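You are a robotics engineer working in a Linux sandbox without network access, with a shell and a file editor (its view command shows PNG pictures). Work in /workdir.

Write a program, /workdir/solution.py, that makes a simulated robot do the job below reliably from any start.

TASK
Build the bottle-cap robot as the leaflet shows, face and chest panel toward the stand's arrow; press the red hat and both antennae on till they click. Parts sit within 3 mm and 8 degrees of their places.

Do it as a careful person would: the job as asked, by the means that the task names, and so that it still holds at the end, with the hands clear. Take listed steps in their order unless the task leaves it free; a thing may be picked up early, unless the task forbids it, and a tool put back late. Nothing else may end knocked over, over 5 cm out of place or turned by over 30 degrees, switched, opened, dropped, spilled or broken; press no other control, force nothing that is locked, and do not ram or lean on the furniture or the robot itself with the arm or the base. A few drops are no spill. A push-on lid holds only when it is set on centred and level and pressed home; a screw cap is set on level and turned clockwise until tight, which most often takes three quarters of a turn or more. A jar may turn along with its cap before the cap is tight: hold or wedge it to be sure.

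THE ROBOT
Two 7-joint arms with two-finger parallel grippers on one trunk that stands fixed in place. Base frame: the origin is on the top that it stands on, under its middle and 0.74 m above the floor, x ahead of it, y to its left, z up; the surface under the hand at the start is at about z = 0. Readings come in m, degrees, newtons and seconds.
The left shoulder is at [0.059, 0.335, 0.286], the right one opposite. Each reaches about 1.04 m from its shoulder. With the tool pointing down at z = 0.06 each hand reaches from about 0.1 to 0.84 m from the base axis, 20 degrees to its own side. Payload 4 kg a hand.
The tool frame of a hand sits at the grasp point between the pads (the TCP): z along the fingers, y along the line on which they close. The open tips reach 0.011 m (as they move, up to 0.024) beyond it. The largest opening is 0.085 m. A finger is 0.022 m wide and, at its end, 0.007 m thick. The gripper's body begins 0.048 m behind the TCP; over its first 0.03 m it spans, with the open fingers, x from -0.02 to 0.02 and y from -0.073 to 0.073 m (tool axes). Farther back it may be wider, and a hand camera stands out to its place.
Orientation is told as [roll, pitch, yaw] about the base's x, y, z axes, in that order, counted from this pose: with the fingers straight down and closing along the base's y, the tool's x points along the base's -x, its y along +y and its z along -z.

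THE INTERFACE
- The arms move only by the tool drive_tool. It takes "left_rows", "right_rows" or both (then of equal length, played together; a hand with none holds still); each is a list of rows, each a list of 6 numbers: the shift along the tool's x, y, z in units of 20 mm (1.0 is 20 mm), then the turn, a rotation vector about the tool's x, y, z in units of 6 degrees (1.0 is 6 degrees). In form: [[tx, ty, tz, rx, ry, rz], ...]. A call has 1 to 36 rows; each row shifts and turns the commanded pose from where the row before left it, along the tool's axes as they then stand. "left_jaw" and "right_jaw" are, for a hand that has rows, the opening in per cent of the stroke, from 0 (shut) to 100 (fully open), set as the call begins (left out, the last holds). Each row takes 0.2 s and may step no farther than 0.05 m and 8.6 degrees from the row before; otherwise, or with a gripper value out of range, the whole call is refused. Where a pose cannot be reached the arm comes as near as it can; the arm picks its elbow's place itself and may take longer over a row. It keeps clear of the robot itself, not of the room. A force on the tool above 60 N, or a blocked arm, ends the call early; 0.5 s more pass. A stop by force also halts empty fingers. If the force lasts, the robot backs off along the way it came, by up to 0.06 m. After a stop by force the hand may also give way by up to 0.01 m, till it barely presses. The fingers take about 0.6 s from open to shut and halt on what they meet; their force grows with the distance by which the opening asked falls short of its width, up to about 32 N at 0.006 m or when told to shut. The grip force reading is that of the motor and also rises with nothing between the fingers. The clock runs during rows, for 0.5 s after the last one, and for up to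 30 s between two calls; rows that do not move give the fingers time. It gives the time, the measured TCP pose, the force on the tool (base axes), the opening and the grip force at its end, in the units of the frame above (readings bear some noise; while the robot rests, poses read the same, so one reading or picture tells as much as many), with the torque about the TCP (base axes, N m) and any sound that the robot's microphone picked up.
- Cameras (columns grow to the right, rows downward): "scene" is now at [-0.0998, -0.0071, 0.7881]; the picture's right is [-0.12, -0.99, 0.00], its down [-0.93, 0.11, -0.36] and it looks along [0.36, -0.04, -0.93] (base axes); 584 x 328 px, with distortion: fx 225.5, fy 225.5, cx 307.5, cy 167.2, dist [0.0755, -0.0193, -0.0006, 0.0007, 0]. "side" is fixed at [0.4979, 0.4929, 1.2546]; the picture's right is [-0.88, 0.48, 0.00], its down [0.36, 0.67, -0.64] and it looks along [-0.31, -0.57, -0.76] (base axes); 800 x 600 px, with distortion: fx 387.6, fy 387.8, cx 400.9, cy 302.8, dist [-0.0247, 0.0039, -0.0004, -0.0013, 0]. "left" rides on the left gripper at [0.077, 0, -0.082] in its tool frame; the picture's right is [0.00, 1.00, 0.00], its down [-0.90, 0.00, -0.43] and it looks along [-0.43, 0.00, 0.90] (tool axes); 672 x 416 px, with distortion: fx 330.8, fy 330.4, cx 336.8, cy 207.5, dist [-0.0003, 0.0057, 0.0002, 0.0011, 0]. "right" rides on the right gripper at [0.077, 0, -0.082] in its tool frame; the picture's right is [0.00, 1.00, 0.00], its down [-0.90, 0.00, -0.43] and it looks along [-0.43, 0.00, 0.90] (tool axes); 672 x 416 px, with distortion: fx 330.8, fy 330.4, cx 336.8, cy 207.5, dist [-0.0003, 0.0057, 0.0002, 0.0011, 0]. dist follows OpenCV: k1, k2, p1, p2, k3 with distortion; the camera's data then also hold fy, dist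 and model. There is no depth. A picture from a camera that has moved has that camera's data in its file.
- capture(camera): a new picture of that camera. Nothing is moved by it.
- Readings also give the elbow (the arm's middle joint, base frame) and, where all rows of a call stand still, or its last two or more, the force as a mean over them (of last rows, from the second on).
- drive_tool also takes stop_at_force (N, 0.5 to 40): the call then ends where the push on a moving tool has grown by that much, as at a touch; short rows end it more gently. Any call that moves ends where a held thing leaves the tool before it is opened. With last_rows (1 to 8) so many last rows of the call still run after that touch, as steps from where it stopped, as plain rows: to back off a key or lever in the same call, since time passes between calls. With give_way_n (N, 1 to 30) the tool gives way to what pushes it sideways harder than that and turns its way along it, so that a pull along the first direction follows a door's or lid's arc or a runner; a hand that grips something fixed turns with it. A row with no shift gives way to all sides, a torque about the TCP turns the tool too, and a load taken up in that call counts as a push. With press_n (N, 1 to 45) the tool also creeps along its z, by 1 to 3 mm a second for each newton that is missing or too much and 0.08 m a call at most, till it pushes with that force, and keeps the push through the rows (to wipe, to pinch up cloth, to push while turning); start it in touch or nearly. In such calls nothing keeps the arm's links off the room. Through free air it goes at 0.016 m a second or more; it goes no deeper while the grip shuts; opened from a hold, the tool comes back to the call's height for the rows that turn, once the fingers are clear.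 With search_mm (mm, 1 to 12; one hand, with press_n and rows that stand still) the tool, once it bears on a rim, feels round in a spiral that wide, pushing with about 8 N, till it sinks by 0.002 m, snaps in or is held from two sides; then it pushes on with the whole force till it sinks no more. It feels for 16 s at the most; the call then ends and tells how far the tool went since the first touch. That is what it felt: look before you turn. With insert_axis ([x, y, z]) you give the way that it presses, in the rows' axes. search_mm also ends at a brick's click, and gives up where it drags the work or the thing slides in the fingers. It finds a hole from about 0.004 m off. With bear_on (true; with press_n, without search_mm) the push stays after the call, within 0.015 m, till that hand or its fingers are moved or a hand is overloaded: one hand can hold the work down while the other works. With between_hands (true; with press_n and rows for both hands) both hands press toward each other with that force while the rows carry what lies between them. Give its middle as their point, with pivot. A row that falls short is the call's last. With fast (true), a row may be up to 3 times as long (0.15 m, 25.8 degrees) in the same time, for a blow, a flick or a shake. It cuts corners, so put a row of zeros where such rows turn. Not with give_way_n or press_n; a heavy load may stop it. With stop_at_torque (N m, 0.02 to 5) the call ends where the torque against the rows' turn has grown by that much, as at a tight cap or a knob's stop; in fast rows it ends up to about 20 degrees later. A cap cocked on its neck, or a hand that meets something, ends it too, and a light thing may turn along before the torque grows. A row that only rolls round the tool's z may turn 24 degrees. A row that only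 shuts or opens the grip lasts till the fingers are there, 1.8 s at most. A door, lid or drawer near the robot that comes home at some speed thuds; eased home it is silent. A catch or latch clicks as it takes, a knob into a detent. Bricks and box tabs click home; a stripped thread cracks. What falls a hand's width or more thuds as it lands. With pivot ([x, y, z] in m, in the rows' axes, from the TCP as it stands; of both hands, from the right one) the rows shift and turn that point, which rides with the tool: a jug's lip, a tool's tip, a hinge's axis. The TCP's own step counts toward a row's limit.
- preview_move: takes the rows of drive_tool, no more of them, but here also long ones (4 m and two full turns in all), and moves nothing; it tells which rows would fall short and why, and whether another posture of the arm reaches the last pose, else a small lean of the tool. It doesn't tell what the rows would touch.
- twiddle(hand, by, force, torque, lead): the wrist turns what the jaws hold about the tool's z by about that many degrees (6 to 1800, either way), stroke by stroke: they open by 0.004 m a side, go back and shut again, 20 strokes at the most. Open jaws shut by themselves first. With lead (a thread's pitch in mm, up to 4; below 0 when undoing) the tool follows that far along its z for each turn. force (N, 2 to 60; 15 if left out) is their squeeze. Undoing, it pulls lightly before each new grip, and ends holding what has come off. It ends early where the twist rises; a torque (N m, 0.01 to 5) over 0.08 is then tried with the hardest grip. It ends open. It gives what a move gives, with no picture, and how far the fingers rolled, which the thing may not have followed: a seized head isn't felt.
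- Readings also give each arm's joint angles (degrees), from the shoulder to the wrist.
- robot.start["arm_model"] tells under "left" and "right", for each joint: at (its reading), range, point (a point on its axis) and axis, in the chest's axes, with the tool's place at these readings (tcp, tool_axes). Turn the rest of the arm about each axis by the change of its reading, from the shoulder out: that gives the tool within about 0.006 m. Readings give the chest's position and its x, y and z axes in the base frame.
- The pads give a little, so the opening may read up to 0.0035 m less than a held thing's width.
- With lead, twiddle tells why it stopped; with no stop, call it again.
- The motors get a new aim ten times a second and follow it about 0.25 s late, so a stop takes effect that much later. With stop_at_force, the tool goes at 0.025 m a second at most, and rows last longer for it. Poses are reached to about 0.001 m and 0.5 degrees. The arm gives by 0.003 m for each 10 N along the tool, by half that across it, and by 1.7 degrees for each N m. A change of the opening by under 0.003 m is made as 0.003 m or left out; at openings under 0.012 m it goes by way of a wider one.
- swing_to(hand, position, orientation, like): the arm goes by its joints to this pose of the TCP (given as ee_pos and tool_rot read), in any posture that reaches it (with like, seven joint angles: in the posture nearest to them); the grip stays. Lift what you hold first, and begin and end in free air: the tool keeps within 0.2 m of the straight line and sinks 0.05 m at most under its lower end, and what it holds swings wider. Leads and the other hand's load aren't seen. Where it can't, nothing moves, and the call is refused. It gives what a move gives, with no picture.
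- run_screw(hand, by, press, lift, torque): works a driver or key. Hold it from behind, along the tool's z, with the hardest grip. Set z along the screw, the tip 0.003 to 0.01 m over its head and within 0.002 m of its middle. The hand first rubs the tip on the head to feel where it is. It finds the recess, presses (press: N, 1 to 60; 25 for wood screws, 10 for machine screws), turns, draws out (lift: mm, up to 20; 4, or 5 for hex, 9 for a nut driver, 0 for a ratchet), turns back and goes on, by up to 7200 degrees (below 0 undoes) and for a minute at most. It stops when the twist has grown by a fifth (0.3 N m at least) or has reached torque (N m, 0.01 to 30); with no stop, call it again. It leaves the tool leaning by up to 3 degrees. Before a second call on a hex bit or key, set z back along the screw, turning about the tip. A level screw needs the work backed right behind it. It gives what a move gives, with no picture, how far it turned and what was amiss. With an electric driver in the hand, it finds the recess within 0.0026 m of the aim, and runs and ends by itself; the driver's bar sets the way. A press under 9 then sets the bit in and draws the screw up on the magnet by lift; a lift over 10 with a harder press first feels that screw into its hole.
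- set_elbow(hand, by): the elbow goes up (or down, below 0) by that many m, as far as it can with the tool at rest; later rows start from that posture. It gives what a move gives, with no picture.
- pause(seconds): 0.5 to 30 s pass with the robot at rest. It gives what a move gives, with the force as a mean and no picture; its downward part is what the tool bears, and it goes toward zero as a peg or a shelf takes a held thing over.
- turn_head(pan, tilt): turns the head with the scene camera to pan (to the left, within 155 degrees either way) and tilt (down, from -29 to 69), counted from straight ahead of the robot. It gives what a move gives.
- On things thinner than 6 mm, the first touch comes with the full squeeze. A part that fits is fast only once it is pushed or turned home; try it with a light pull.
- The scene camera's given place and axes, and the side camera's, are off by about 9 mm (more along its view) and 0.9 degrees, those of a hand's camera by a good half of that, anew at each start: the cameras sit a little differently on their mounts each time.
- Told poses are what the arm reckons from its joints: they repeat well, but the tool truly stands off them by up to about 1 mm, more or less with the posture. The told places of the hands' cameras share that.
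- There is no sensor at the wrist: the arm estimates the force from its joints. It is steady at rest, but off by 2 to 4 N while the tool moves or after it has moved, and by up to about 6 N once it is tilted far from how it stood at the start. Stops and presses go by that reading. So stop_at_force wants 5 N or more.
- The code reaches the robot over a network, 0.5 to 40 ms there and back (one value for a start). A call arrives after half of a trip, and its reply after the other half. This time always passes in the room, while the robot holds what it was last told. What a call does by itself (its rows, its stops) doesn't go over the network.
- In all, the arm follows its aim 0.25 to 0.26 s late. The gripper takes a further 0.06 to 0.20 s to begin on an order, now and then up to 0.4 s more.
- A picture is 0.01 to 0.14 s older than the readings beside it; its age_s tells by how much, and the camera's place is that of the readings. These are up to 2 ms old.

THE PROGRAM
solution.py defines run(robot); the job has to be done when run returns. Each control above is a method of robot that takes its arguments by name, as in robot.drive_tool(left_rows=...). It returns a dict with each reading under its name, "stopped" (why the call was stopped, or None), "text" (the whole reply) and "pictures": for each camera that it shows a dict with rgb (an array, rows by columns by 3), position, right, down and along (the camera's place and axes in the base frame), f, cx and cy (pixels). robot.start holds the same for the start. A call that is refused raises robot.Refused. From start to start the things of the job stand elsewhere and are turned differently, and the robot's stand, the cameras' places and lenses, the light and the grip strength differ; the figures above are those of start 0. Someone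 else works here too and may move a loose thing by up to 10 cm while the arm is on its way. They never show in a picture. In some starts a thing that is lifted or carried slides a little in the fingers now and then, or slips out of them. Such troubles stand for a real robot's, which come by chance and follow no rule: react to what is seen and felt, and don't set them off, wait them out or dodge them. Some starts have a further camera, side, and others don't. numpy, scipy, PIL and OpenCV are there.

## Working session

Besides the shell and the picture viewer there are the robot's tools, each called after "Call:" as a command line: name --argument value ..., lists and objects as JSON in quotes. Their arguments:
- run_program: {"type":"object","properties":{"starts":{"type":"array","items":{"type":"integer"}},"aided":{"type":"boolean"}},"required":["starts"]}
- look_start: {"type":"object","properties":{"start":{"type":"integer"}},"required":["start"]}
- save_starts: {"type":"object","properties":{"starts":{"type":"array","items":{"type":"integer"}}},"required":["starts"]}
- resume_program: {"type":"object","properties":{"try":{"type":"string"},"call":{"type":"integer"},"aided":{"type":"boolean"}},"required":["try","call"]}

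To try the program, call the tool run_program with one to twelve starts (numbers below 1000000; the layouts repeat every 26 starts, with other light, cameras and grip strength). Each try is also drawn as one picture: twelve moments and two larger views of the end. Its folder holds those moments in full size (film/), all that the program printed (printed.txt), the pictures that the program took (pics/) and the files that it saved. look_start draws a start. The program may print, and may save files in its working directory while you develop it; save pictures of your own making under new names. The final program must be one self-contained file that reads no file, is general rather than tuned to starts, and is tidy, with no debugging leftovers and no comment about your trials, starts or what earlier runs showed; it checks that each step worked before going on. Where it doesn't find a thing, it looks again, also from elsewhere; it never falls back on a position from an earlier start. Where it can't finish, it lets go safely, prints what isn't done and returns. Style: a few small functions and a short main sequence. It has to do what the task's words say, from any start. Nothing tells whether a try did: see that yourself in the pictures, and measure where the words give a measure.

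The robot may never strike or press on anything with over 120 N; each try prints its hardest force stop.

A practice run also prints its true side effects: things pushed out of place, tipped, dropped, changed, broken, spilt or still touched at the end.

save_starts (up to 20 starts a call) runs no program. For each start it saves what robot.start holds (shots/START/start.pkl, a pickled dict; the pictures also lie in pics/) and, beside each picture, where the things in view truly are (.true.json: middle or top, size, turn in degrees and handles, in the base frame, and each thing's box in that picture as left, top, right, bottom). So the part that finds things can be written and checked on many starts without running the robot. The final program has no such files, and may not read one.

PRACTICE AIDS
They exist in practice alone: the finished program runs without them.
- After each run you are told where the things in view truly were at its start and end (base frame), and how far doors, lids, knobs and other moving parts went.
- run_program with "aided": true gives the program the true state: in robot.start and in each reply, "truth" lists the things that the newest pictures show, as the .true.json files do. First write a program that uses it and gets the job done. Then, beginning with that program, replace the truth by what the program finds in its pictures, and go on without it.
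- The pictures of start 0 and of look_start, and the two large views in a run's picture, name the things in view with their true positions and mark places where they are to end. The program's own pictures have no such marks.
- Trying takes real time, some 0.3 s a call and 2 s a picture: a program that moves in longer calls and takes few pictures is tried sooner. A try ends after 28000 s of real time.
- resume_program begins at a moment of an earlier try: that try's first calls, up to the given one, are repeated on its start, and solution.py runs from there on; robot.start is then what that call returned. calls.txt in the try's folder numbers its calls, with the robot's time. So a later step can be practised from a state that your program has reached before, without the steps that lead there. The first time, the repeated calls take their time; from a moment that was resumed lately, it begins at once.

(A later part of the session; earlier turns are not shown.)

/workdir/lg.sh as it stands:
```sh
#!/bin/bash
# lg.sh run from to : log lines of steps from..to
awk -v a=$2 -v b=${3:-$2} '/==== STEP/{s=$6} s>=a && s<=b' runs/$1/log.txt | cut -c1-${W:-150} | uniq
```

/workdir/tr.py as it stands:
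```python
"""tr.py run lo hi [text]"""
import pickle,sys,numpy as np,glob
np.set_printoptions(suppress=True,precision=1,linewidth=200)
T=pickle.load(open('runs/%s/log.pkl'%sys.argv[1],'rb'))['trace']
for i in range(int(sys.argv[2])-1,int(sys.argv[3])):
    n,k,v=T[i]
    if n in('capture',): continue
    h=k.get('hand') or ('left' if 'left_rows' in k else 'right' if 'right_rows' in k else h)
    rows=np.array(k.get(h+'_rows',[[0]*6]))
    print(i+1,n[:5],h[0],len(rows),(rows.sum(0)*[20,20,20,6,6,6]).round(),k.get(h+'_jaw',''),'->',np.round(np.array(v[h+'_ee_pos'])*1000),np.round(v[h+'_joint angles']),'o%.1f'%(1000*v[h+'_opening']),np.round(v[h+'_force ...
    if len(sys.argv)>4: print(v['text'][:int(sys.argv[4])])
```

Call:
run_program --starts '[8,12,17,18,19,20,21,22,23,24,25,11]'

```text
start 8: the program ran to its end; ended at 955 s after 664 calls; force stops 0; side effects: none; picture: runs/016_start8/film.png
truly, at the start (base frame, m): robot stand middle [0.394, -0.166, 0.051], turned -28.0 degrees; wide bottle cap middle [0.375, 0.024, 0.011], turned -90.0 degrees; blue leg piece middle [0.276, 0.02, 0.016], turned -90.0 degrees; orange leg piece middle [0.278, 0.23, 0.016], turned -90.0 degrees; robot arm middle [0.286, -0.311, 0.035], turned -89.0 degrees; wide bottle cap middle [0.375, 0.104, 0.011], turned -90.0 degrees; blue leg piece middle [0.278, 0.16, 0.016], turned -90.0 degrees; orange leg piece middle [0.277, 0.09, 0.016], turned -90.0 degrees; robot arm middle [0.303, -0.412, 0.014], turned -119.0 degrees; robot body middle [0.389, -0.363, 0.067], turned -89.0 degrees; bottle cap middle [0.376, 0.194, 0.01], turned -90.0 degrees; robot head middle [0.391, -0.51, 0.024], turned -89.0 degrees; antenna middle [0.2, -0.36, 0.006], turned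 -160.0 degrees; toothpaste cap middle [0.314, -0.557, 0.013], turned -48.0 degrees; robot leaflet middle [0.609, -0.408, 0.133], turned -85.0 degrees; beige parts tray middle [0.342, -0.426, 0.014], turned -89.0 degrees
truly, at the end (base frame, m): robot stand middle [0.394, -0.167, 0.051], turned -28.0 degrees; robot arm middle [0.347, -0.143, 0.126], turned 20.0 degrees; wide bottle cap middle [0.375, -0.157, 0.025], turned -2.0 degrees; robot body middle [0.393, -0.167, 0.143], turned -27.0 degrees; robot head middle [0.393, -0.167, 0.177], turned -27.0 degrees; antenna middle [0.2, -0.36, 0.006], turned -160.0 degrees; antenna middle [0.14, -0.435, 0.006], turned -55.0 degrees; toothpaste cap middle [0.393, -0.167, 0.206], turned -172.0 degrees
Not finished: the left arm fell short. Parts not set on: antenna, antenna.

start 12: the program ran to its end; ended at 1144 s after 782 calls; force stops 0; side effects: none; picture: runs/016_start12/film.png
truly, at the start (base frame, m): robot stand middle [0.317, -0.212, 0.051], turned 115.0 degrees; orange leg piece middle [0.196, 0.183, 0.016], turned -81.0 degrees; robot body middle [0.337, -0.419, 0.067], turned -93.0 degrees; robot head middle [0.329, -0.566, 0.024], turned -93.0 degrees; antenna middle [0.259, -0.536, 0.01], turned 55.0 degrees; antenna middle [0.272, -0.486, 0.01], turned -55.0 degrees; robot leaflet middle [0.534, -0.468, 0.133], turned -86.0 degrees; teal painting t-shirt middle [0.513, -0.079, 0.037], its own corners (two of the hem, then the upper outer ends) [[0.433, -0.078, 0.002], [0.507, -0.068, 0.001], [0.562, -0.173, 0.001], [0.459, 0.004, 0.001]], the middle of its top edge [0.597, -0.093, 0.005], 19% lying open; beige parts tray middle [0.286, -0.479, 0.014], turned -93.0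 degrees; grey parts tray middle [0.262, 0.087, 0.007], turned -81.0 degrees
truly, at the end (base frame, m): robot stand middle [0.32, -0.216, 0.051], turned 114.0 degrees; wide bottle cap middle [0.311, -0.196, 0.025], turned 143.0 degrees; robot arm middle [0.344, -0.264, 0.126], turned -13.0 degrees; wide bottle cap middle [0.329, -0.236, 0.025], turned -149.0 degrees; robot arm middle [0.298, -0.169, 0.126], turned 36.0 degrees; robot body middle [0.32, -0.216, 0.143], turned 116.0 degrees; bottle cap middle [0.32, -0.217, 0.151], turned 138.0 degrees; robot head middle [0.321, -0.217, 0.177], turned 116.0 degrees

start 17: the program ran to its end; ended at 1091 s after 712 calls; force stops 0; side effects: none; picture: runs/016_start17/film.png
truly, at the start (base frame, m): robot stand middle [0.297, -0.185, 0.051], turned 76.0 degrees; wide bottle cap middle [0.304, -0.004, 0.011], turned -93.0 degrees; blue leg piece middle [0.205, -0.003, 0.016], turned -93.0 degrees; orange leg piece middle [0.218, 0.206, 0.016], turned -93.0 degrees; robot arm middle [0.229, -0.35, 0.035], turned -90.0 degrees; wide bottle cap middle [0.308, 0.076, 0.011], turned -93.0 degrees; blue leg piece middle [0.214, 0.137, 0.016], turned -93.0 degrees; orange leg piece middle [0.21, 0.067, 0.016], turned -93.0 degrees; robot arm middle [0.167, -0.603, 0.01], turned 3.0 degrees; robot body middle [0.332, -0.403, 0.067], turned -90.0 degrees; bottle cap middle [0.313, 0.166, 0.01], turned -93.0 degrees; robot head middle [0.332, -0.55, 0.024], turned -90.0 degrees; antenna middle [0.199, -0.562, 0.01], turned 178.0 degrees; toothpaste cap middle [0.272, -0.576, 0.013], turned -170.0 degrees; teal painting t-shirt middle [0.513, -0.08, 0.037], its own corners (two of the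 hem, then the upper outer ends) [[0.433, -0.079, 0.002], [0.507, -0.068, 0.001], [0.562, -0.173, 0.001], [0.459, 0.003, 0.001]], the middle of its top edge [0.597, -0.093, 0.005], 19% lying open; grey parts tray middle [0.261, 0.099, 0.007], turned -93.0 degrees
truly, at the end (base frame, m): robot stand middle [0.296, -0.187, 0.051], turned 76.0 degrees; wide bottle cap middle [0.302, -0.165, 0.025], turned -44.0 degrees; blue leg piece middle [0.29, -0.209, 0.044], turned -44.0 degrees; robot arm middle [0.284, -0.24, 0.126], turned -48.0 degrees; wide bottle cap middle [0.291, -0.208, 0.025], turned 166.0 degrees; blue leg piece middle [0.301, -0.166, 0.044], turned 89.0 degrees; robot arm middle [0.308, -0.137, 0.126], turned -2.0 degrees; robot body middle [0.296, -0.188, 0.143], turned 77.0 degrees; robot head middle [0.296, -0.188, 0.177], turned 76.0 degrees; antenna middle [0.301, -0.167, 0.209], turned 107.0 degrees; antenna middle [0.29, -0.209, 0.209], turned 93.0 degrees; toothpaste cap middle [0.296, -0.188, 0.206], turned -150.0 degrees

start 18: the program ran to its end; ended at 1175 s after 737 calls; force stops 0; side effects: none; picture: runs/016_start18/film.png
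truly, at the start (base frame, m): robot stand middle [0.297, -0.189, 0.051], turned 2.0 degrees; wide bottle cap middle [0.306, -0.009, 0.011], turned -97.0 degrees; blue leg piece middle [0.208, -0.003, 0.016], turned -97.0 degrees; orange leg piece middle [0.232, 0.206, 0.016], turned -97.0 degrees; robot arm middle [0.232, -0.357, 0.035], turned -91.0 degrees; wide bottle cap middle [0.315, 0.07, 0.011], turned -97.0 degrees; blue leg piece middle [0.224, 0.136, 0.016], turned -97.0 degrees; orange leg piece middle [0.216, 0.067, 0.016], turned -97.0 degrees; robot arm middle [0.162, -0.507, 0.01], turned -10.0 degrees; robot body middle [0.335, -0.411, 0.067], turned -91.0 degrees; bottle cap middle [0.325, 0.16, 0.01], turned -97.0 degrees; robot head middle [0.332, -0.558, 0.024], turned -91.0 degrees; antenna middle [0.267, -0.554, 0.01], turned 162.0 degrees; antenna middle [0.245, -0.496, 0.01], turned -66.0 degrees; robot leaflet middle [0.573, -0.428, 0.133], turned -89.0 degrees; teal painting t-shirt middle [0.513, -0.08, 0.037], its own corners (two of the hem, then the upper outer ends) [[0.433, -0.079, 0.002], [0.507, -0.068, 0.001], [0.562, -0.173, 0.001], [0.459, 0.003, 0.001]], the middle of its top edge [0.597, -0.093, 0.005], 19% lying open
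truly, at the end (base frame, m): robot stand middle [0.296, -0.189, 0.051], turned 2.0 degrees; wide bottle cap middle [0.274, -0.189, 0.025], turned 19.0 degrees; blue leg piece middle [0.273, -0.19, 0.044], turned -22.0 degrees; orange leg piece middle [0.317, -0.188, 0.068], turned 16.0 degrees; robot arm middle [0.241, -0.19, 0.126], turned -36.0 degrees; wide bottle cap middle [0.317, -0.188, 0.025], turned 174.0 degrees; blue leg piece middle [0.317, -0.188, 0.044], turned 10.0 degrees; orange leg piece middle [0.273, -0.19, 0.068], turned -164.0 degrees; robot arm middle [0.347, -0.188, 0.126], turned -18.0 degrees; robot body middle [0.295, -0.189, 0.143], turned 1.0 degrees; bottle cap middle [0.294, -0.188, 0.151], turned 16.0 degrees; robot head middle [0.294, -0.188, 0.177], turned 2.0 degrees; antenna middle [0.272, -0.189, 0.209], turned 143.0 degrees; antenna middle [0.316, -0.187, 0.209], turned -13.0 degrees; toothpaste cap middle [0.295, -0.189, 0.206], turned 54.0 degrees
solution.py:1508: RuntimeWarning: invalid value encountered in arccos
  lambda b, plan: _p('TAKE', plan.thing.kind.name, plan.arm.side, 'cost %.1f' % plan.cost, _b(plan.thing.pose, plan.thing.shape.middle), 'tilt %.0f/%.0f' % tuple(np.degrees(np.arccos(-t.tool[2, 2])) for t in (plan.take, plan.put)), 'w %.1f open %.1f' % (plan.grip.width, plan.take.opening)))

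start 19: the program ran to its end; ended at 1025 s after 675 calls; force stops 0; side effects: none; picture: runs/016_start19/film.png
truly, at the start (base frame, m): robot stand middle [0.362, -0.172, 0.051], turned 33.0 degrees; wide bottle cap middle [0.358, 0.036, 0.011], turned -98.0 degrees; blue leg piece middle [0.26, 0.044, 0.016], turned -98.0 degrees; orange leg piece middle [0.288, 0.253, 0.016], turned -98.0 degrees; robot arm middle [0.279, -0.3, 0.035], turned -90.0 degrees; wide bottle cap middle [0.369, 0.116, 0.011], turned -98.0 degrees; blue leg piece middle [0.279, 0.183, 0.016], turned -98.0 degrees; orange leg piece middle [0.27, 0.114, 0.016], turned -98.0 degrees; robot arm middle [0.309, -0.445, 0.014], turned -180.0 degrees; robot body middle [0.382, -0.353, 0.067], turned -90.0 degrees; bottle cap middle [0.381, 0.205, 0.01], turned -98.0 degrees; robot head middle [0.382, -0.5, 0.024], turned -90.0 degrees; antenna middle [0.25, -0.48, 0.01], turned 103.0 degrees; toothpaste cap middle [0.188, -0.369, 0.009], turned -174.0 degrees; robot leaflet middle [0.577, -0.401, 0.133], turned -95.0 degrees; teal painting t-shirt middle [0.563, -0.03, 0.037], its own corners (two of the hem, then the upper outer ends) [[0.483, -0.029, 0.002], [0.557, -0.018, 0.001], [0.612, -0.123, 0.001], [0.509, 0.053, 0.001]], the middle of its top edge [0.647, -0.043, 0.005], 19% lying open
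truly, at the end (base frame, m): robot stand middle [0.36, -0.173, 0.051], turned 32.0 degrees; wide bottle cap middle [0.378, -0.161, 0.025], turned 121.0 degrees; blue leg piece middle [0.341, -0.185, 0.044], turned -70.0 degrees; orange leg piece middle [0.378, -0.161, 0.068], turned -14.0 degrees; robot arm middle [0.314, -0.201, 0.126], turned -132.0 degrees; wide bottle cap middle [0.34, -0.184, 0.025], turned 94.0 degrees; blue leg piece middle [0.378, -0.161, 0.044], turned -124.0 degrees; orange leg piece middle [0.341, -0.185, 0.068], turned 48.0 degrees; robot arm middle [0.404, -0.146, 0.126], turned 89.0 degrees; robot body middle [0.36, -0.173, 0.143], turned 32.0 degrees; bottle cap middle [0.359, -0.173, 0.151], turned -13.0 degrees; robot head middle [0.359, -0.173, 0.177], turned 31.0 degrees; antenna middle [0.34, -0.185, 0.209], turned -99.0 degrees; antenna middle [0.378, -0.162, 0.209], turned 36.0 degrees; toothpaste cap middle [0.36, -0.173, 0.206], turned -127.0 degrees

start 20: the program ran to its end; ended at 1178 s after 758 calls; force stops 0; side effects: none; picture: runs/016_start20/film.png
truly, at the start (base frame, m): robot stand middle [0.345, -0.185, 0.051], turned 129.0 degrees; wide bottle cap middle [0.314, -0.019, 0.011], turned -88.0 degrees; blue leg piece middle [0.216, -0.028, 0.016], turned -88.0 degrees; orange leg piece middle [0.208, 0.182, 0.016], turned -88.0 degrees; robot arm middle [0.229, -0.35, 0.035], turned -90.0 degrees; wide bottle cap middle [0.311, 0.061, 0.011], turned -88.0 degrees; blue leg piece middle [0.21, 0.112, 0.016], turned -88.0 degrees; orange leg piece middle [0.213, 0.042, 0.016], turned -88.0 degrees; robot arm middle [0.179, -0.564, 0.022], turned -96.0 degrees; robot body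 middle [0.332, -0.403, 0.067], turned -90.0 degrees; bottle cap middle [0.307, 0.151, 0.01], turned -88.0 degrees; robot head middle [0.332, -0.55, 0.024], turned -90.0 degrees; toothpaste cap middle [0.278, -0.465, 0.013], turned -94.0 degrees; teal painting t-shirt middle [0.513, -0.08, 0.037], its own corners (two of the hem, then the upper outer ends) [[0.433, -0.079, 0.002], [0.507, -0.068, 0.001], [0.562, -0.173, 0.001], [0.459, 0.003, 0.001]], the middle of its top edge [0.597, -0.093, 0.005], 19% lying open; robot leaflet middle [0.537, -0.404, 0.133], turned -89.0 degrees; grey parts tray middle [0.262, 0.079, 0.007], turned -88.0 degrees
truly, at the end (base frame, m): robot stand middle [0.346, -0.187, 0.051], turned 129.0 degrees; wide bottle cap middle [0.332, -0.171, 0.025], turned -76.0 degrees; blue leg piece middle [0.36, -0.205, 0.044], turned 85.0 degrees; orange leg piece middle [0.332, -0.17, 0.068], turned 113.0 degrees; robot arm middle [0.378, -0.229, 0.126], turned 2.0 degrees; wide bottle cap middle [0.36, -0.205, 0.025], turned 25.0 degrees; blue leg piece middle [0.332, -0.17, 0.044], turned 58.0 degrees; orange leg piece middle [0.36, -0.204, 0.068], turned 27.0 degrees; robot arm middle [0.314, -0.146, 0.126], turned 50.0 degrees; robot body middle [0.346, -0.188, 0.143], turned 128.0 degrees; bottle cap middle [0.346, -0.188, 0.151], turned -130.0 degrees; robot head middle [0.347, -0.188, 0.177], turned 129.0 degrees; antenna middle [0.333, -0.171, 0.209], turned 141.0 degrees; antenna middle [0.36, -0.205, 0.209], turned -70.0 degrees; toothpaste cap middle [0.346, -0.188, 0.206], turned 150.0 degrees

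start 21: the program ran to its end; ended at 1049 s after 713 calls; force stops 0; side effects: none; picture: runs/016_start21/film.png
truly, at the start (base frame, m): robot stand middle [0.345, -0.184, 0.051], turned -76.0 degrees; wide bottle cap middle [0.309, -0.004, 0.011], turned -98.0 degrees; blue leg piece middle [0.211, 0.006, 0.016], turned -98.0 degrees; orange leg piece middle [0.241, 0.213, 0.016], turned -98.0 degrees; robot arm middle [0.229, -0.35, 0.035], turned -90.0 degrees; wide bottle cap middle [0.32, 0.075, 0.011], turned -98.0 degrees; blue leg piece middle [0.231, 0.144, 0.016], turned -98.0 degrees; orange leg piece middle [0.221, 0.075, 0.016], turned -98.0 degrees; robot body middle [0.332, -0.403, 0.067], turned -90.0 degrees; bottle cap middle [0.333, 0.165, 0.01], turned -98.0 degrees; robot head middle [0.332, -0.55, 0.024], turned -90.0 degrees; antenna middle [0.265, -0.563, 0.01], turned -9.0 degrees; robot leaflet middle [0.549, -0.415, 0.133], turned -95.0 degrees; teal painting t-shirt middle [0.513, -0.08, 0.037], its own corners (two of the hem, then the upper outer ends) [[0.433, -0.079, 0.002], [0.507, -0.068, 0.001], [0.562, -0.173, 0.001], [0.459, 0.003, 0.001]], the middle of its top edge [0.597, -0.093, 0.005], 19% lying open; beige parts tray middle [0.284, -0.465, 0.014], turned -90.0 degrees; grey parts tray middle [0.276, 0.102, 0.007], turned -98.0 degrees
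truly, at the end (base frame, m): robot stand middle [0.285, -0.147, 0.051], turned -76.0 degrees; wide bottle cap middle [0.29, -0.168, 0.025], turned -132.0 degrees; blue leg piece middle [0.279, -0.125, 0.044], turned -176.0 degrees; robot arm middle [0.272, -0.096, 0.126], turned -43.0 degrees; wide bottle cap middle [0.28, -0.126, 0.025], turned 139.0 degrees; blue leg piece middle [0.29, -0.168, 0.044], turned -30.0 degrees; robot arm middle [0.297, -0.197, 0.126], turned 164.0 degrees; robot body middle [0.284, -0.147, 0.143], turned -76.0 degrees; robot head middle [0.283, -0.146, 0.177], turned -76.0 degrees; antenna middle [0.278, -0.125, 0.209], turned 93.0 degrees; antenna middle [0.289, -0.168, 0.209], turned -87.0 degrees; toothpaste cap middle [0.284, -0.147, 0.206], turned -28.0 degrees

start 22: the program ran to its end; ended at 1066 s after 685 calls; force stops 0; side effects: none; picture: runs/016_start22/film.png
truly, at the start (base frame, m): robot stand middle [0.263, -0.214, 0.051], turned 35.0 degrees; wide bottle cap middle [0.316, -0.001, 0.011], turned -93.0 degrees; blue leg piece middle [0.218, -0.001, 0.016], turned -93.0 degrees; orange leg piece middle [0.229, 0.209, 0.016], turned -93.0 degrees; robot arm middle [0.229, -0.35, 0.035], turned -90.0 degrees; wide bottle cap middle [0.32, 0.079, 0.011], turned -93.0 degrees; blue leg piece middle [0.225, 0.139, 0.016], turned -93.0 degrees; orange leg piece middle [0.222, 0.069, 0.016], turned -93.0 degrees; robot arm middle [0.264, -0.518, 0.014], turned 140.0 degrees; robot body middle [0.332, -0.403, 0.067], turned -90.0 degrees; bottle cap middle [0.325, 0.168, 0.01], turned -93.0 degrees; robot head middle [0.332, -0.55, 0.024], turned -90.0 degrees; antenna middle [0.246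, -0.586, 0.01], turned -159.0 degrees; antenna middle [0.279, -0.438, 0.01], turned 6.0 degrees; robot leaflet middle [0.528, -0.445, 0.133], turned -87.0 degrees; teal painting t-shirt middle [0.513, -0.08, 0.037], its own corners (two of the hem, then the upper outer ends) [[0.433, -0.079, 0.002], [0.507, -0.068, 0.001], [0.562, -0.173, 0.001], [0.459, 0.003, 0.001]], the middle of its top edge [0.597, -0.093, 0.005], 19% lying open
truly, at the end (base frame, m): robot stand middle [0.262, -0.214, 0.051], turned 35.0 degrees; wide bottle cap middle [0.28, -0.202, 0.025], turned 138.0 degrees; blue leg piece middle [0.244, -0.227, 0.044], turned -18.0 degrees; robot arm middle [0.219, -0.245, 0.126], turned -44.0 degrees; wide bottle cap middle [0.245, -0.227, 0.025], turned 78.0 degrees; blue leg piece middle [0.28, -0.202, 0.044], turned 57.0 degrees; robot arm middle [0.303, -0.183, 0.126], turned 21.0 degrees; robot body middle [0.261, -0.215, 0.143], turned 36.0 degrees; bottle cap middle [0.261, -0.215, 0.151], turned -179.0 degrees; robot head middle [0.261, -0.215, 0.177], turned 35.0 degrees; antenna middle [0.279, -0.202, 0.209], turned 94.0 degrees; antenna middle [0.243, -0.228, 0.209], turned -95.0 degrees; toothpaste cap middle [0.261, -0.215, 0.206], turned -160.0 degrees

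start 23: the program ran to its end; ended at 2660 s after 1397 calls; force stops 0; side effects: none; picture: runs/016_start23/film.png
truly, at the start (base frame, m): robot stand middle [0.282, -0.188, 0.051], turned -91.0 degrees; wide bottle cap middle [0.271, -0.004, 0.011], turned -107.0 degrees; blue leg piece middle [0.176, 0.021, 0.016], turned -107.0 degrees; orange leg piece middle [0.239, 0.221, 0.016], turned -107.0 degrees; robot arm middle [0.229, -0.35, 0.035], turned -90.0 degrees; wide bottle cap middle [0.295, 0.073, 0.011], turned -107.0 degrees; blue leg piece middle [0.218, 0.154, 0.016], turned -107.0 degrees; orange leg piece middle [0.197, 0.088, 0.016], turned -107.0 degrees; robot arm middle [0.181, -0.577, 0.02], turned 94.0 degrees; robot body middle [0.332, -0.403, 0.067], turned -90.0 degrees; bottle cap middle [0.322, 0.158, 0.01], turned -107.0 degrees; robot head middle [0.332, -0.55, 0.024], turned -90.0 degrees; robot leaflet middle [0.548, -0.473, 0.133], turned -86.0 degrees; teal painting t-shirt middle [0.513, -0.08, 0.037], its own corners (two of the hem, then the upper outer ends) [[0.433, -0.079, 0.002], [0.507, -0.068, 0.001], [0.562, -0.173, 0.001], [0.459, 0.003, 0.001]], the middle of its top edge [0.597, -0.093, 0.005], 19% lying open; grey parts tray middle [0.255, 0.106, 0.007], turned -107.0 degrees; beige parts tray middle [0.284, -0.465, 0.014], turned -90.0 degrees
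truly, at the end (base frame, m): robot stand middle [0.283, -0.187, 0.051], turned -91.0 degrees; wide bottle cap middle [0.283, -0.208, 0.025], turned 148.0 degrees; blue leg piece middle [0.284, -0.164, 0.044], turned 166.0 degrees; orange leg piece middle [0.283, -0.208, 0.068], turned -125.0 degrees; robot arm middle [0.287, -0.133, 0.126], turned -35.0 degrees; wide bottle cap middle [0.284, -0.165, 0.025], turned 82.0 degrees; blue leg piece middle [0.282, -0.208, 0.044], turned -30.0 degrees; orange leg piece middle [0.284, -0.165, 0.068], turned 51.0 degrees; robot arm middle [0.28, -0.239, 0.126], turned 177.0 degrees; robot body middle [0.283, -0.186, 0.143], turned -93.0 degrees; bottle cap middle [0.283, -0.186, 0.151], turned -21.0 degrees; robot head middle [0.373, -0.552, 0.03], turned -91.0 degrees
Not finished: the left arm was held up. Parts not set on: head, hat, antenna, antenna.

start 24: the program ran to its end; ended at 1121 s after 720 calls; force stops 0; side effects: none; picture: runs/016_start24/film.png
truly, at the start (base frame, m): robot stand middle [0.305, 0.038, 0.051], turned -157.0 degrees; wide bottle cap middle [0.304, 0.183, 0.011], turned -100.0 degrees; blue leg piece middle [0.206, 0.196, 0.016], turned -100.0 degrees; orange leg piece middle [0.244, 0.402, 0.016], turned -100.0 degrees; robot arm middle [0.229, -0.15, 0.035], turned -90.0 degrees; wide bottle cap middle [0.318, 0.262, 0.011], turned -100.0 degrees; blue leg piece middle [0.231, 0.333, 0.016], turned -100.0 degrees; orange leg piece middle [0.219, 0.264, 0.016], turned -100.0 degrees; robot arm middle [0.164, -0.332, 0.02], turned 112.0 degrees; robot body middle [0.332, -0.203, 0.067], turned -90.0 degrees; bottle cap middle [0.334, 0.35, 0.01], turned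 -100.0 degrees; robot head middle [0.332, -0.35, 0.024], turned -90.0 degrees; antenna middle [0.198, -0.278, 0.01], turned 170.0 degrees; antenna middle [0.104, -0.253, 0.006], turned 147.0 degrees; toothpaste cap middle [0.261, -0.231, 0.013], turned 31.0 degrees; robot leaflet middle [0.542, -0.258, 0.133], turned -81.0 degrees
truly, at the end (base frame, m): robot stand middle [0.307, 0.039, 0.051], turned -157.0 degrees; robot arm middle [0.355, 0.06, 0.126], turned 102.0 degrees; wide bottle cap middle [0.286, 0.031, 0.025], turned -133.0 degrees; blue leg piece middle [0.287, 0.031, 0.044], turned 163.0 degrees; robot arm middle [0.257, 0.019, 0.126], turned -132.0 degrees; robot body middle [0.306, 0.039, 0.143], turned -157.0 degrees; robot head middle [0.307, 0.039, 0.177], turned -157.0 degrees; antenna middle [0.286, 0.03, 0.209], turned -169.0 degrees; antenna middle [0.327, 0.047, 0.209], turned 45.0 degrees; toothpaste cap middle [0.306, 0.039, 0.206], turned -140.0 degrees

start 25: the program ran to its end; ended at 1103 s after 792 calls; force stops 0; side effects: none; picture: runs/016_start25/film.png
truly, at the start (base frame, m): robot stand middle [0.31, -0.187, 0.051], turned -51.0 degrees; wide bottle cap middle [0.32, -0.011, 0.011], turned -88.0 degrees; blue leg piece middle [0.223, -0.02, 0.016], turned -88.0 degrees; orange leg piece middle [0.214, 0.19, 0.016], turned -88.0 degrees; robot arm middle [0.229, -0.35, 0.035], turned -90.0 degrees; wide bottle cap middle [0.317, 0.069, 0.011], turned -88.0 degrees; blue leg piece middle [0.217, 0.12, 0.016], turned -88.0 degrees; orange leg piece middle [0.22, 0.05, 0.016], turned -88.0 degrees; robot body middle [0.332, -0.403, 0.067], turned -90.0 degrees; bottle cap middle [0.314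, 0.159, 0.01], turned -88.0 degrees; robot head middle [0.332, -0.55, 0.024], turned -90.0 degrees; antenna middle [0.27, -0.499, 0.01], turned -162.0 degrees; toothpaste cap middle [0.27, -0.463, 0.013], turned 157.0 degrees; robot leaflet middle [0.559, -0.484, 0.133], turned -94.0 degrees; beige parts tray middle [0.284, -0.465, 0.014], turned -90.0 degrees; teal painting t-shirt middle [0.513, -0.08, 0.037], its own corners (two of the hem, then the upper outer ends) [[0.433, -0.079, 0.002], [0.507, -0.068, 0.001], [0.562, -0.173, 0.001], [0.459, 0.003, 0.001]], the middle of its top edge [0.597, -0.093, 0.005], 19% lying open
truly, at the end (base frame, m): robot stand middle [0.31, -0.185, 0.051], turned -50.0 degrees; wide bottle cap middle [0.324, -0.202, 0.025], turned -139.0 degrees; robot arm middle [0.277, -0.145, 0.126], turned -89.0 degrees; wide bottle cap middle [0.295, -0.168, 0.025], turned 128.0 degrees; robot arm middle [0.343, -0.225, 0.126], turned -149.0 degrees; robot body middle [0.31, -0.185, 0.143], turned -51.0 degrees; robot head middle [0.309, -0.185, 0.177], turned -53.0 degrees; antenna middle [0.296, -0.167, 0.209], turned 111.0 degrees; antenna middle [0.322, -0.202, 0.209], turned -67.0 degrees; toothpaste cap middle [0.31, -0.185, 0.206], turned -88.0 degrees

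start 11: the program ran to its end; ended at 1098 s after 690 calls; force stops 0; side effects: none; picture: runs/016_start11/film.png
truly, at the start (base frame, m): robot stand middle [0.233, 0.01, 0.051], turned -59.0 degrees; wide bottle cap middle [0.325, 0.189, 0.011], turned -80.0 degrees; blue leg piece middle [0.229, 0.168, 0.016], turned -80.0 degrees; orange leg piece middle [0.193, 0.375, 0.016], turned -80.0 degrees; robot arm middle [0.229, -0.15, 0.035], turned -90.0 degrees; wide bottle cap middle [0.311, 0.268, 0.011], turned -80.0 degrees; blue leg piece middle [0.205, 0.306, 0.016], turned -80.0 degrees; orange leg piece middle [0.217, 0.237, 0.016], turned -80.0 degrees; robot arm middle [0.07, -0.196, 0.01], turned -84.0 degrees; robot body middle [0.332, -0.203, 0.067], turned -90.0 degrees; bottle cap middle [0.296, 0.357, 0.01], turned -80.0 degrees; robot head middle [0.332, -0.35, 0.024], turned -90.0 degrees; antenna middle [0.145, -0.212, 0.006], turned -13.0 degrees; antenna middle [0.271, -0.274, 0.01], turned 58.0 degrees; toothpaste cap middle [0.188, -0.364, 0.013], turned 83.0 degrees; robot leaflet middle [0.535, -0.267, 0.133], turned -97.0 degrees
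truly, at the end (base frame, m): robot stand middle [0.234, 0.007, 0.051], turned -60.0 degrees; wide bottle cap middle [0.223, 0.025, 0.025], turned 136.0 degrees; blue leg piece middle [0.223, 0.025, 0.044], turned 97.0 degrees; robot arm middle [0.208, 0.051, 0.126], turned -101.0 degrees; wide bottle cap middle [0.245, -0.012, 0.025], turned -117.0 degrees; blue leg piece middle [0.245, -0.013, 0.044], turned 106.0 degrees; robot arm middle [0.261, -0.039, 0.126], turned -121.0 degrees; robot body middle [0.234, 0.006, 0.143], turned -60.0 degrees; robot head middle [0.235, 0.006, 0.177], turned -59.0 degrees; antenna middle [0.246, -0.012, 0.209], turned -4.0 degrees; antenna middle [0.224, 0.025, 0.209], turned 110.0 degrees; toothpaste cap middle [0.234, 0.006, 0.206], turned 62.0 degrees
```

```bash
cd /workdir && for r in runs/016_start*; do echo "== $r $(tail -1 $r/log.txt)"; awk '/==== STEP/{s=$6} /SNAG|DRAG|LAY DOWN|thud|in place False/{print s": "$0}' $r/log.txt | cut -c1-130 | head -14; done
```

```text
== runs/016_start11 [690 1098s #146] END cpu 114 pictures 146
13: [562 882s #124] LAY DOWN
14: [627 989s #135] LAY DOWN
== runs/016_start12 [781 1144s #176] END cpu 70 pictures 176
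11: [547 807s #128] SNAG the head is not where it was
14: [704 1039s #160] SNAG there is no room to take the antenna that way
== runs/016_start17 [712 1091s #153] END cpu 66 pictures 153
13: [539 817s #123] SNAG the antenna is not where it was
14: [601 896s #137] LAY DOWN
14: [700 1052s #150] SNAG the head does not face the way of the arrow
== runs/016_start18 [737 1175s #158] END cpu 124 pictures 158
1: [74 160s #21] SNAG the wide cap is not where it was
9: [394 631s #94] LAY DOWN
14: [631 954s #139] SNAG the left arm was held up
14: [632 967s #139] SNAG the left arm was held up
14: [633 981s #139] SNAG the left arm was held up
14: [634 994s #139] SNAG the left arm was held up
14: [649 1025s #142] LAY DOWN
14: [725 1142s #155] SNAG the head does not face the way of the arrow
== runs/016_start19 [673 1025s #144] END cpu 79 pictures 144
14: [591 881s #131] LAY DOWN
== runs/016_start20 [758 1178s #154] END cpu 93 pictures 154
13: [562 871s #125] LAY DOWN
14: [640 991s #138] LAY DOWN
14: [744 1142s #151] SNAG the head does not face the way of the arrow
== runs/016_start21 [711 1049s #154] END cpu 66 pictures 154
1: [101 194s #27] SNAG the stand is not where it was
9: [403 598s #94] LAY DOWN
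14: [641 934s #140] SNAG the fingers did not close on the antenna
14: [656 957s #143] LAY DOWN
== runs/016_start22 [684 1066s #149] END cpu 71 pictures 149
14: [594 884s #133] LAY DOWN
14: [670 1027s #146] SNAG the head does not face the way of the arrow
== runs/016_start23 [1396 2660s #352] END cpu 216 pictures 352
9: [400 614s #93] in place False [91, 92] [ 2.8 -0.2  0.7] [0.1 0.4 1.2] 0.85/122 0.00/0
11: [468 723s #108] SNAG the head slipped out of the fingers
11: [697 1197s #169] SNAG the left arm has no free way
11: [927 1676s #230] SNAG the left arm has no free way
11: [1158 2157s #291] SNAG the left arm has no free way
11: [1390 2646s #352] SNAG the left arm has no free way
11: [1393 2655s #352] SNAG the left arm was held up
11: [1394 2656s #352] SNAG the left arm was held up
11: [1395 2658s #352] SNAG the left arm was held up
== runs/016_start24 [720 1121s #153] END cpu 106 pictures 153
9: [385 574s #88] LAY DOWN
14: [625 940s #136] SNAG there is no room to take the antenna that way
14: [640 977s #139] LAY DOWN
14: [707 1085s #150] SNAG the head does not face the way of the arrow
== runs/016_start25 [790 1103s #167] END cpu 65 pictures 167
9: [399 562s #94] LAY DOWN
13: [632 882s #140] SNAG the head is not where it was
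13: [659 911s #145] in place False [143, 144] [2.5 0.  2.3] [-0.1  0.4 -4.5] 0.82/63 0.76/90
14: [711 977s #151] SNAG the fingers did not close on the antenna
14: [722 994s #154] SNAG the antenna is not where it was
== runs/016_start8 [663 955s #143] END cpu 66 pictures 143
1: [78 168s #21] SNAG the fingers did not close on the wide cap
1: [89 183s #24] SNAG the wide cap is not where it was
9: [397 586s #94] SNAG there is no room to take the arm that way
9: [411 606s #97] LAY DOWN
9: [426 629s #100] SNAG the arm is not where it was
13: [601 880s #136] SNAG the left arm fell short
13: [609 889s #137] SNAG the left arm fell short
13: [617 897s #138] SNAG the left arm fell short
13: [625 906s #139] SNAG the left arm fell short
13: [633 916s #140] SNAG the left arm fell short
13: [643 925s #141] SNAG the left arm fell short
13: [652 938s #142] SNAG the left arm fell short
13: [660 946s #143] SNAG the left arm fell short
```

```bash
cd /workdir && ./lg.sh 016_start8 13 13 | grep -v '^       ' | cut -c1-260 | head -40; python3 tr.py 016_start8 590 610 200
```

```text
[591 861s #135] ==== STEP 13 antenna
[591 861s #135] TAKE antenna left cost 6.5 [ 196.1 -357.7    3.9] yaw 110.0 tilt 91.9 tilt 47/45 w 11.6 open 25.6
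[601 880s #136] SNAG the left arm fell short
[602 882s #136] TAKE antenna left cost 6.5 [ 196.1 -357.7    3.9] yaw 110.0 tilt 91.9 tilt 47/45 w 11.6 open 25.6
[609 889s #137] SNAG the left arm fell short
[610 891s #137] TAKE antenna left cost 6.5 [ 196.1 -357.7    3.9] yaw 110.0 tilt 91.9 tilt 47/45 w 11.6 open 25.6
[617 897s #138] SNAG the left arm fell short
[618 900s #138] TAKE antenna left cost 6.5 [ 196.1 -357.7    3.9] yaw 110.0 tilt 91.9 tilt 47/45 w 11.6 open 25.6
[625 906s #139] SNAG the left arm fell short
[626 909s #139] TAKE antenna left cost 6.5 [ 196.1 -357.7    3.9] yaw 110.0 tilt 91.9 tilt 47/45 w 11.6 open 25.6
[633 916s #140] SNAG the left arm fell short
[634 917s #140] TAKE antenna left cost 6.5 [ 196.1 -357.7    3.9] yaw 110.0 tilt 91.9 tilt 47/45 w 11.6 open 25.6
[643 925s #141] SNAG the left arm fell short
[644 930s #141] TAKE antenna left cost 6.5 [ 196.1 -357.7    3.9] yaw 110.0 tilt 91.9 tilt 47/45 w 11.6 open 25.6
[652 938s #142] SNAG the left arm fell short
[653 940s #142] TAKE antenna left cost 6.5 [ 196.1 -357.7    3.9] yaw 110.0 tilt 91.9 tilt 47/45 w 11.6 open 25.6
[660 946s #143] SNAG the left arm fell short
[663 955s #143] END cpu 66 pictures 143Traceback (most recent call last):
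  File "/workdir/tr.py", line 8, in <module>
    h=k.get('hand') or ('left' if 'left_rows' in k else 'right' if 'right_rows' in k else h)
                                                                                          ^
NameError: name 'h' is not defined
```

View /workdir/runs/016_start8/film.png

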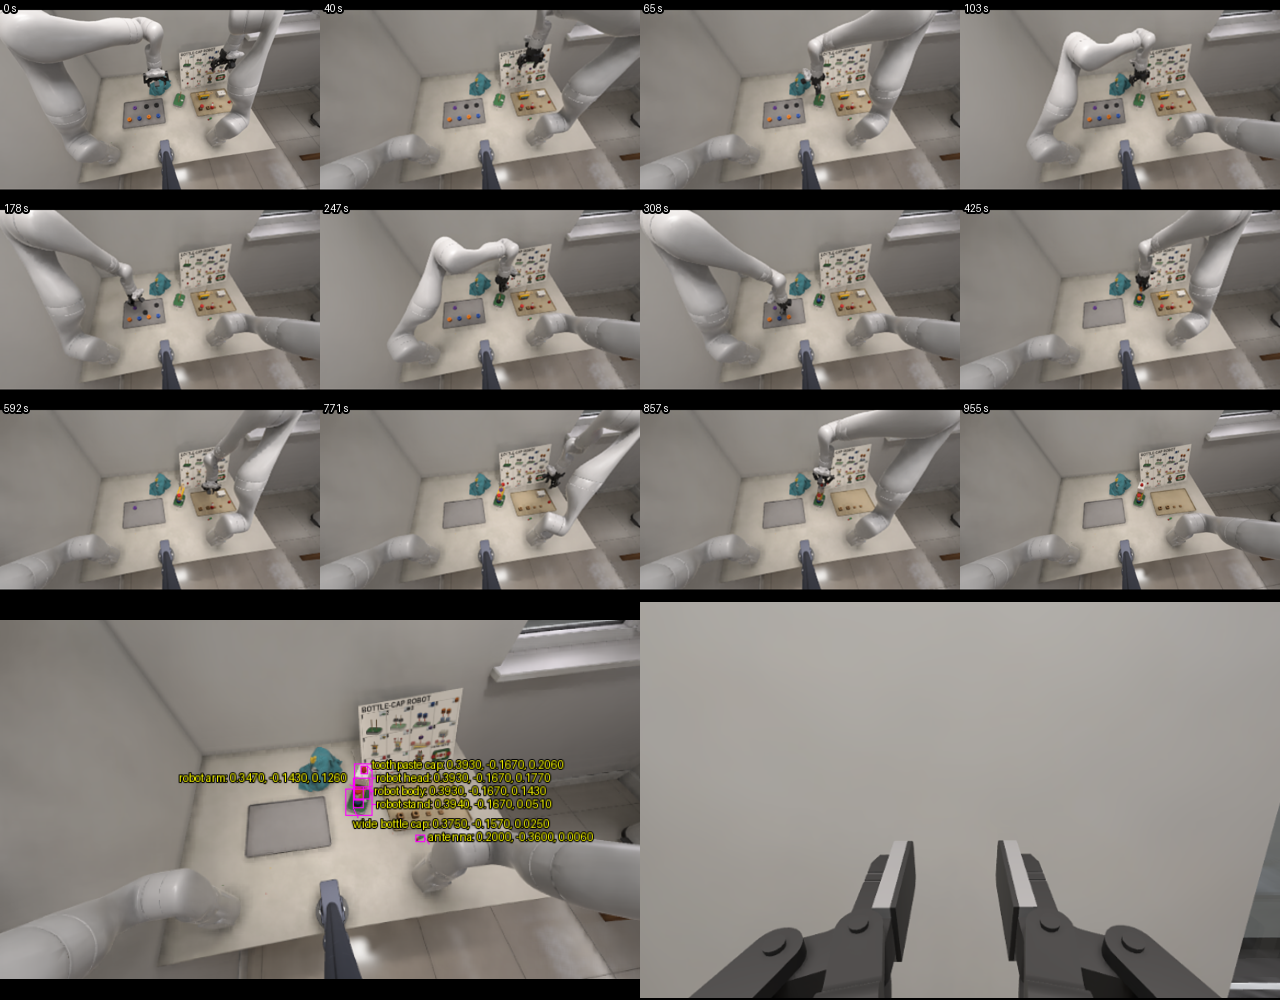

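```bash
cd /workdir && cat tr.py; sed -i '2i h="left"' tr.py; python3 tr.py 016_start8 591 610 330
```

```text
"""tr.py run lo hi [text]"""
import pickle,sys,numpy as np,glob
np.set_printoptions(suppress=True,precision=1,linewidth=200)
T=pickle.load(open('runs/%s/log.pkl'%sys.argv[1],'rb'))['trace']
for i in range(int(sys.argv[2])-1,int(sys.argv[3])):
    n,k,v=T[i]
    if n in('capture',): continue
    h=k.get('hand') or ('left' if 'left_rows' in k else 'right' if 'right_rows' in k else h)
    rows=np.array(k.get(h+'_rows',[[0]*6]))
    print(i+1,n[:5],h[0],len(rows),(rows.sum(0)*[20,20,20,6,6,6]).round(),k.get(h+'_jaw',''),'->',np.round(np.array(v[h+'_ee_pos'])*1000),np.round(v[h+'_joint angles']),'o%.1f'%(1000*v[h+'_opening']),np.round(v[h+'_force']),(v['stopped'] or '')[:70])
    if len(sys.argv)>4: print(v['text'][:int(sys.argv[4])])
592 swing r 1 [0 0 0 0 0 0]  -> [ 421. -330.  870.] [  0. -30.   0.  88.   0.  22.  -0.] o32.9 [-1.  2. -4.] 
time: 868.6
left_ee_pos: [0.4207, 0.3298, 0.8703]
left_tool_rot: [178.9, 80.0, -1.0]
left_force: [4.8, 4.2, 0.8]
left_moment: [0.54, -0.2, -0.75]
left_opening: 0.0437
left_grasp_force: 0.1
left_joint angles: [-0.1, -30.0, 0.1, 88.0, -0.5, 22.0, 0.3]
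left_elbow: [-0.1511, 0.335, 0.6499]
right_ee_pos: [0.421, -0.33, 0.8701]
right_
593 drive l 3 [0 0 0 0 0 0] 30.117647058823533 -> [421. 330. 870.] [ -0. -30.   0.  88.  -0.  22.   0.] o25.6 [5. 4. 1.] 
time: 869.9
left_ee_pos: [0.4207, 0.3298, 0.8703]
left_tool_rot: [178.9, 80.0, -1.0]
left_force: [4.8, 4.3, 0.6]
left_mean force: [4.9, 4.28, 0.7]
left_moment: [0.54, -0.21, -0.75]
left_opening: 0.0256
left_grasp_force: 0.1
left_joint angles: [-0.1, -30.0, 0.1, 88.0, -0.5, 22.0, 0.3]
left_elbow: [-0.1511, 0.335, 0.6499]
right_ee
594 swing l 1 [0 0 0 0 0 0]  -> [556. -84. 520.] [ 40.   7.  -0. 101.  -9.  -2.   5.] o25.6 [4. 2. 3.] 
time: 872.5
left_ee_pos: [0.5562, -0.0841, 0.5196]
left_tool_rot: [14.9, 73.3, 156.0]
left_force: [4.0, 2.4, 2.9]
left_moment: [0.33, 0.12, -0.71]
left_opening: 0.0256
left_grasp_force: 0.0
left_joint angles: [39.5, 6.9, -0.4, 101.3, -9.2, -2.1, 4.7]
left_elbow: [0.102, 0.3019, 0.7041]
right_ee_pos: [0.421, -0.3301, 0.8701]
righ
595 swing l 1 [0 0 0 0 0 0]  -> [ 207. -286.   87.] [ 79.  44.  -1. 114. -19. -25.  11.] o25.6 [2. 0. 1.] 
time: 875.2
left_ee_pos: [0.2069, -0.2864, 0.0871]
left_tool_rot: [-0.2, 46.9, 109.8]
left_force: [2.1, 0.4, 1.1]
left_moment: [0.17, -0.12, -0.34]
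left_opening: 0.0256
left_grasp_force: 0.0
left_joint angles: [79.4, 43.8, -1.0, 114.0, -18.6, -25.4, 10.7]
left_elbow: [0.1191, 0.0451, 0.5902]
right_ee_pos: [0.421, -0.33, 0.8702]

596 drive l 2 [-22.  -0.  20.  -0.   0.  -0.]  -> [ 207. -286.   57.] [ 79.  48.  -1. 114. -16. -30.   8.] o25.6 [2. 1. 2.] 
time: 876.1
left_ee_pos: [0.2072, -0.2861, 0.0571]
left_tool_rot: [-0.2, 46.9, 109.8]
left_force: [2.4, 1.4, 2.2]
left_moment: [0.24, 0.28, -0.27]
left_opening: 0.0256
left_grasp_force: 0.1
left_joint angles: [79.1, 48.0, -1.2, 114.0, -16.3, -29.5, 8.2]
left_elbow: [0.124, 0.0239, 0.567]
right_ee_pos: [0.421, -0.33, 0.8702]
righ
597 pause l 1 [0 0 0 0 0 0]  -> [ 207. -286.   57.] [ 79.  48.  -1. 114. -16. -29.   8.] o25.6 [3. 1. 2.] 
time: 877.1
left_ee_pos: [0.2073, -0.2862, 0.0571]
left_tool_rot: [-0.2, 46.9, 109.8]
left_force: [2.6, 1.4, 2.3]
left_mean force: [2.57, 1.4, 2.27]
left_moment: [0.25, 0.28, -0.32]
left_opening: 0.0256
left_grasp_force: 0.0
left_joint angles: [79.1, 48.0, -1.2, 113.9, -16.3, -29.4, 8.2]
left_elbow: [0.1239, 0.0241, 0.568]
right
599 drive l 3 [28. 35. 45.  0.  0.  0.]  -> [ 194. -340.   48.] [ 84.  52.   2. 104. -22. -23.  10.] o25.6 [2. 1. 2.] 
time: 878.3
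left_ee_pos: [0.1941, -0.3402, 0.0477]
left_tool_rot: [-0.2, 46.8, 109.8]
left_force: [1.9, 1.4, 2.1]
left_moment: [0.3, 0.11, -0.21]
left_opening: 0.0256
left_grasp_force: 0.0
left_joint angles: [84.3, 51.8, 2.2, 103.6, -21.7, -22.7, 10.1]
left_elbow: [0.098, 0.0008, 0.546]
left hand out of reach, approached as far 
600 drive l 1 [ 4.  4.  5. -0.  0. -0.]  -> [ 194. -340.   48.] [ 84.  52.   2. 104. -22. -23.  10.] o25.6 [2. 1. 2.] 
time: 879.0
left_ee_pos: [0.1944, -0.34, 0.0481]
left_tool_rot: [-0.2, 46.9, 109.8]
left_force: [2.0, 1.4, 2.0]
left_moment: [0.28, 0.11, -0.23]
left_opening: 0.0256
left_grasp_force: 0.1
left_joint angles: [84.2, 51.8, 2.1, 103.7, -21.6, -22.9, 10.1]
left_elbow: [0.0992, 0.0011, 0.5459]
left hand out of reach, approached as far
601 drive l 1 [ 3.  4.  6. -0.  0. -0.]  -> [ 194. -340.   48.] [ 84.  52.   2. 104. -22. -23.  10.] o25.6 [2. 2. 2.] 
time: 879.8
left_ee_pos: [0.1943, -0.34, 0.0481]
left_tool_rot: [-0.2, 46.9, 109.8]
left_force: [1.9, 1.5, 2.1]
left_moment: [0.29, 0.11, -0.23]
left_opening: 0.0256
left_grasp_force: 0.0
left_joint angles: [84.2, 51.8, 2.1, 103.7, -21.6, -22.9, 10.1]
left_elbow: [0.0992, 0.0011, 0.5459]
left hand out of reach, approached as far
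602 drive l 8 [ 66.  -0. -61.   0.   0.   0.]  -> [ 194. -340.  138.] [ 89.  41.   9. 103. -26. -11.  13.] o25.6 [3. 1. 1.] 
time: 882.0
left_ee_pos: [0.1942, -0.34, 0.1379]
left_tool_rot: [-0.2, 46.9, 109.8]
left_force: [2.6, 1.1, 0.8]
left_moment: [0.15, 0.28, -0.48]
left_opening: 0.0256
left_grasp_force: 0.0
left_joint angles: [88.8, 41.0, 9.0, 103.2, -25.7, -10.6, 12.9]
left_elbow: [0.071, 0.0529, 0.603]
right_ee_pos: [0.421, -0.33, 0.8702]
right_
603 drive l 3 [0 0 0 0 0 0] 30.117647058823533 -> [ 194. -340.  138.] [ 89.  41.   9. 103. -26. -11.  13.] o25.6 [3. 1. 1.] 
time: 883.4
left_ee_pos: [0.1942, -0.34, 0.138]
left_tool_rot: [-0.2, 46.9, 109.8]
left_force: [2.7, 1.3, 1.1]
left_mean force: [2.78, 1.24, 0.98]
left_moment: [0.14, 0.28, -0.41]
left_opening: 0.0256
left_grasp_force: 0.2
left_joint angles: [88.9, 41.0, 9.1, 103.2, -25.8, -10.6, 12.9]
left_elbow: [0.071, 0.0529, 0.603]
right_ee
604 drive l 5 [-90. -31.  22.  -0.   0.  -0.]  -> [ 207. -287.   57.] [ 79.  48.  -2. 114. -17. -30.   9.] o25.6 [3. 1. 2.] 
time: 884.9
left_ee_pos: [0.2071, -0.2868, 0.0573]
left_tool_rot: [-0.1, 46.9, 109.9]
left_force: [2.9, 1.2, 2.1]
left_moment: [0.19, 0.16, -0.36]
left_opening: 0.0256
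left_grasp_force: 0.0
left_joint angles: [79.0, 48.0, -1.5, 113.9, -16.6, -29.5, 8.6]
left_elbow: [0.1249, 0.024, 0.567]
right_ee_pos: [0.421, -0.33, 0.8702]
righ
605 pause l 1 [0 0 0 0 0 0]  -> [ 207. -287.   57.] [ 79.  48.  -2. 114. -17. -29.   9.] o25.6 [3. 1. 2.] 
time: 885.9
left_ee_pos: [0.2069, -0.2867, 0.0572]
left_tool_rot: [-0.2, 46.9, 109.8]
left_force: [2.7, 1.2, 2.2]
left_mean force: [2.74, 1.17, 2.24]
left_moment: [0.16, 0.12, -0.28]
left_opening: 0.0256
left_grasp_force: 0.0
left_joint angles: [79.1, 48.0, -1.5, 113.9, -16.7, -29.4, 8.6]
left_elbow: [0.1249, 0.024, 0.567]
right
607 drive l 3 [28. 35. 45.  0.  0.  0.]  -> [ 194. -339.   48.] [ 84.  52.   2. 104. -22. -23.  10.] o25.6 [3. 2. 1.] 
time: 887.1
left_ee_pos: [0.1937, -0.3386, 0.0482]
left_tool_rot: [-0.2, 46.8, 109.8]
left_force: [2.7, 1.5, 1.1]
left_moment: [0.16, 0.24, -0.37]
left_opening: 0.0256
left_grasp_force: 0.0
left_joint angles: [84.1, 51.7, 1.9, 103.9, -21.9, -23.0, 10.4]
left_elbow: [0.0991, 0.0021, 0.5469]
left hand out of reach, approached as f
608 drive l 1 [ 4.  4.  7. -0.  0. -0.]  -> [ 194. -340.   48.] [ 84.  52.   2. 104. -22. -23.  10.] o25.6 [2. 1. 2.] 
time: 887.9
left_ee_pos: [0.1942, -0.3398, 0.048]
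left_tool_rot: [-0.2, 46.8, 109.8]
left_force: [2.5, 1.4, 1.6]
left_moment: [0.23, 0.24, -0.48]
left_opening: 0.0256
left_grasp_force: 0.0
left_joint angles: [84.0, 51.8, 1.9, 103.7, -21.9, -22.9, 10.5]
left_elbow: [0.1, 0.0019, 0.546]
left hand out of reach, approached as far as
609 drive l 1 [ 4.  4.  6. -0.  0. -0.]  -> [ 194. -340.   48.] [ 84.  52.   2. 104. -22. -23.  10.] o25.6 [3. 2. 2.] 
time: 888.6
left_ee_pos: [0.1943, -0.3397, 0.048]
left_tool_rot: [-0.2, 46.8, 109.8]
left_force: [2.6, 1.5, 1.6]
left_moment: [0.22, 0.25, -0.48]
left_opening: 0.0256
left_grasp_force: 0.0
left_joint angles: [84.0, 51.8, 1.9, 103.7, -21.9, -22.9, 10.4]
left_elbow: [0.1, 0.0019, 0.546]
left hand out of reach, approached as far as
610 drive l 8 [ 66.  -0. -62.   0.   0.   0.]  -> [ 194. -340.  138.] [ 89.  41.   9. 103. -26. -11.  13.] o25.6 [2. 1. 0.] 
time: 890.9
left_ee_pos: [0.1937, -0.3399, 0.1381]
left_tool_rot: [-0.2, 46.9, 109.8]
left_force: [2.4, 0.8, 0.5]
left_moment: [0.07, 0.02, -0.39]
left_opening: 0.0256
left_grasp_force: 0.1
left_joint angles: [88.8, 41.0, 8.9, 103.2, -26.1, -10.7, 13.4]
left_elbow: [0.0711, 0.053, 0.6029]
right_ee_pos: [0.421, -0.33, 0.8702]
rig
```

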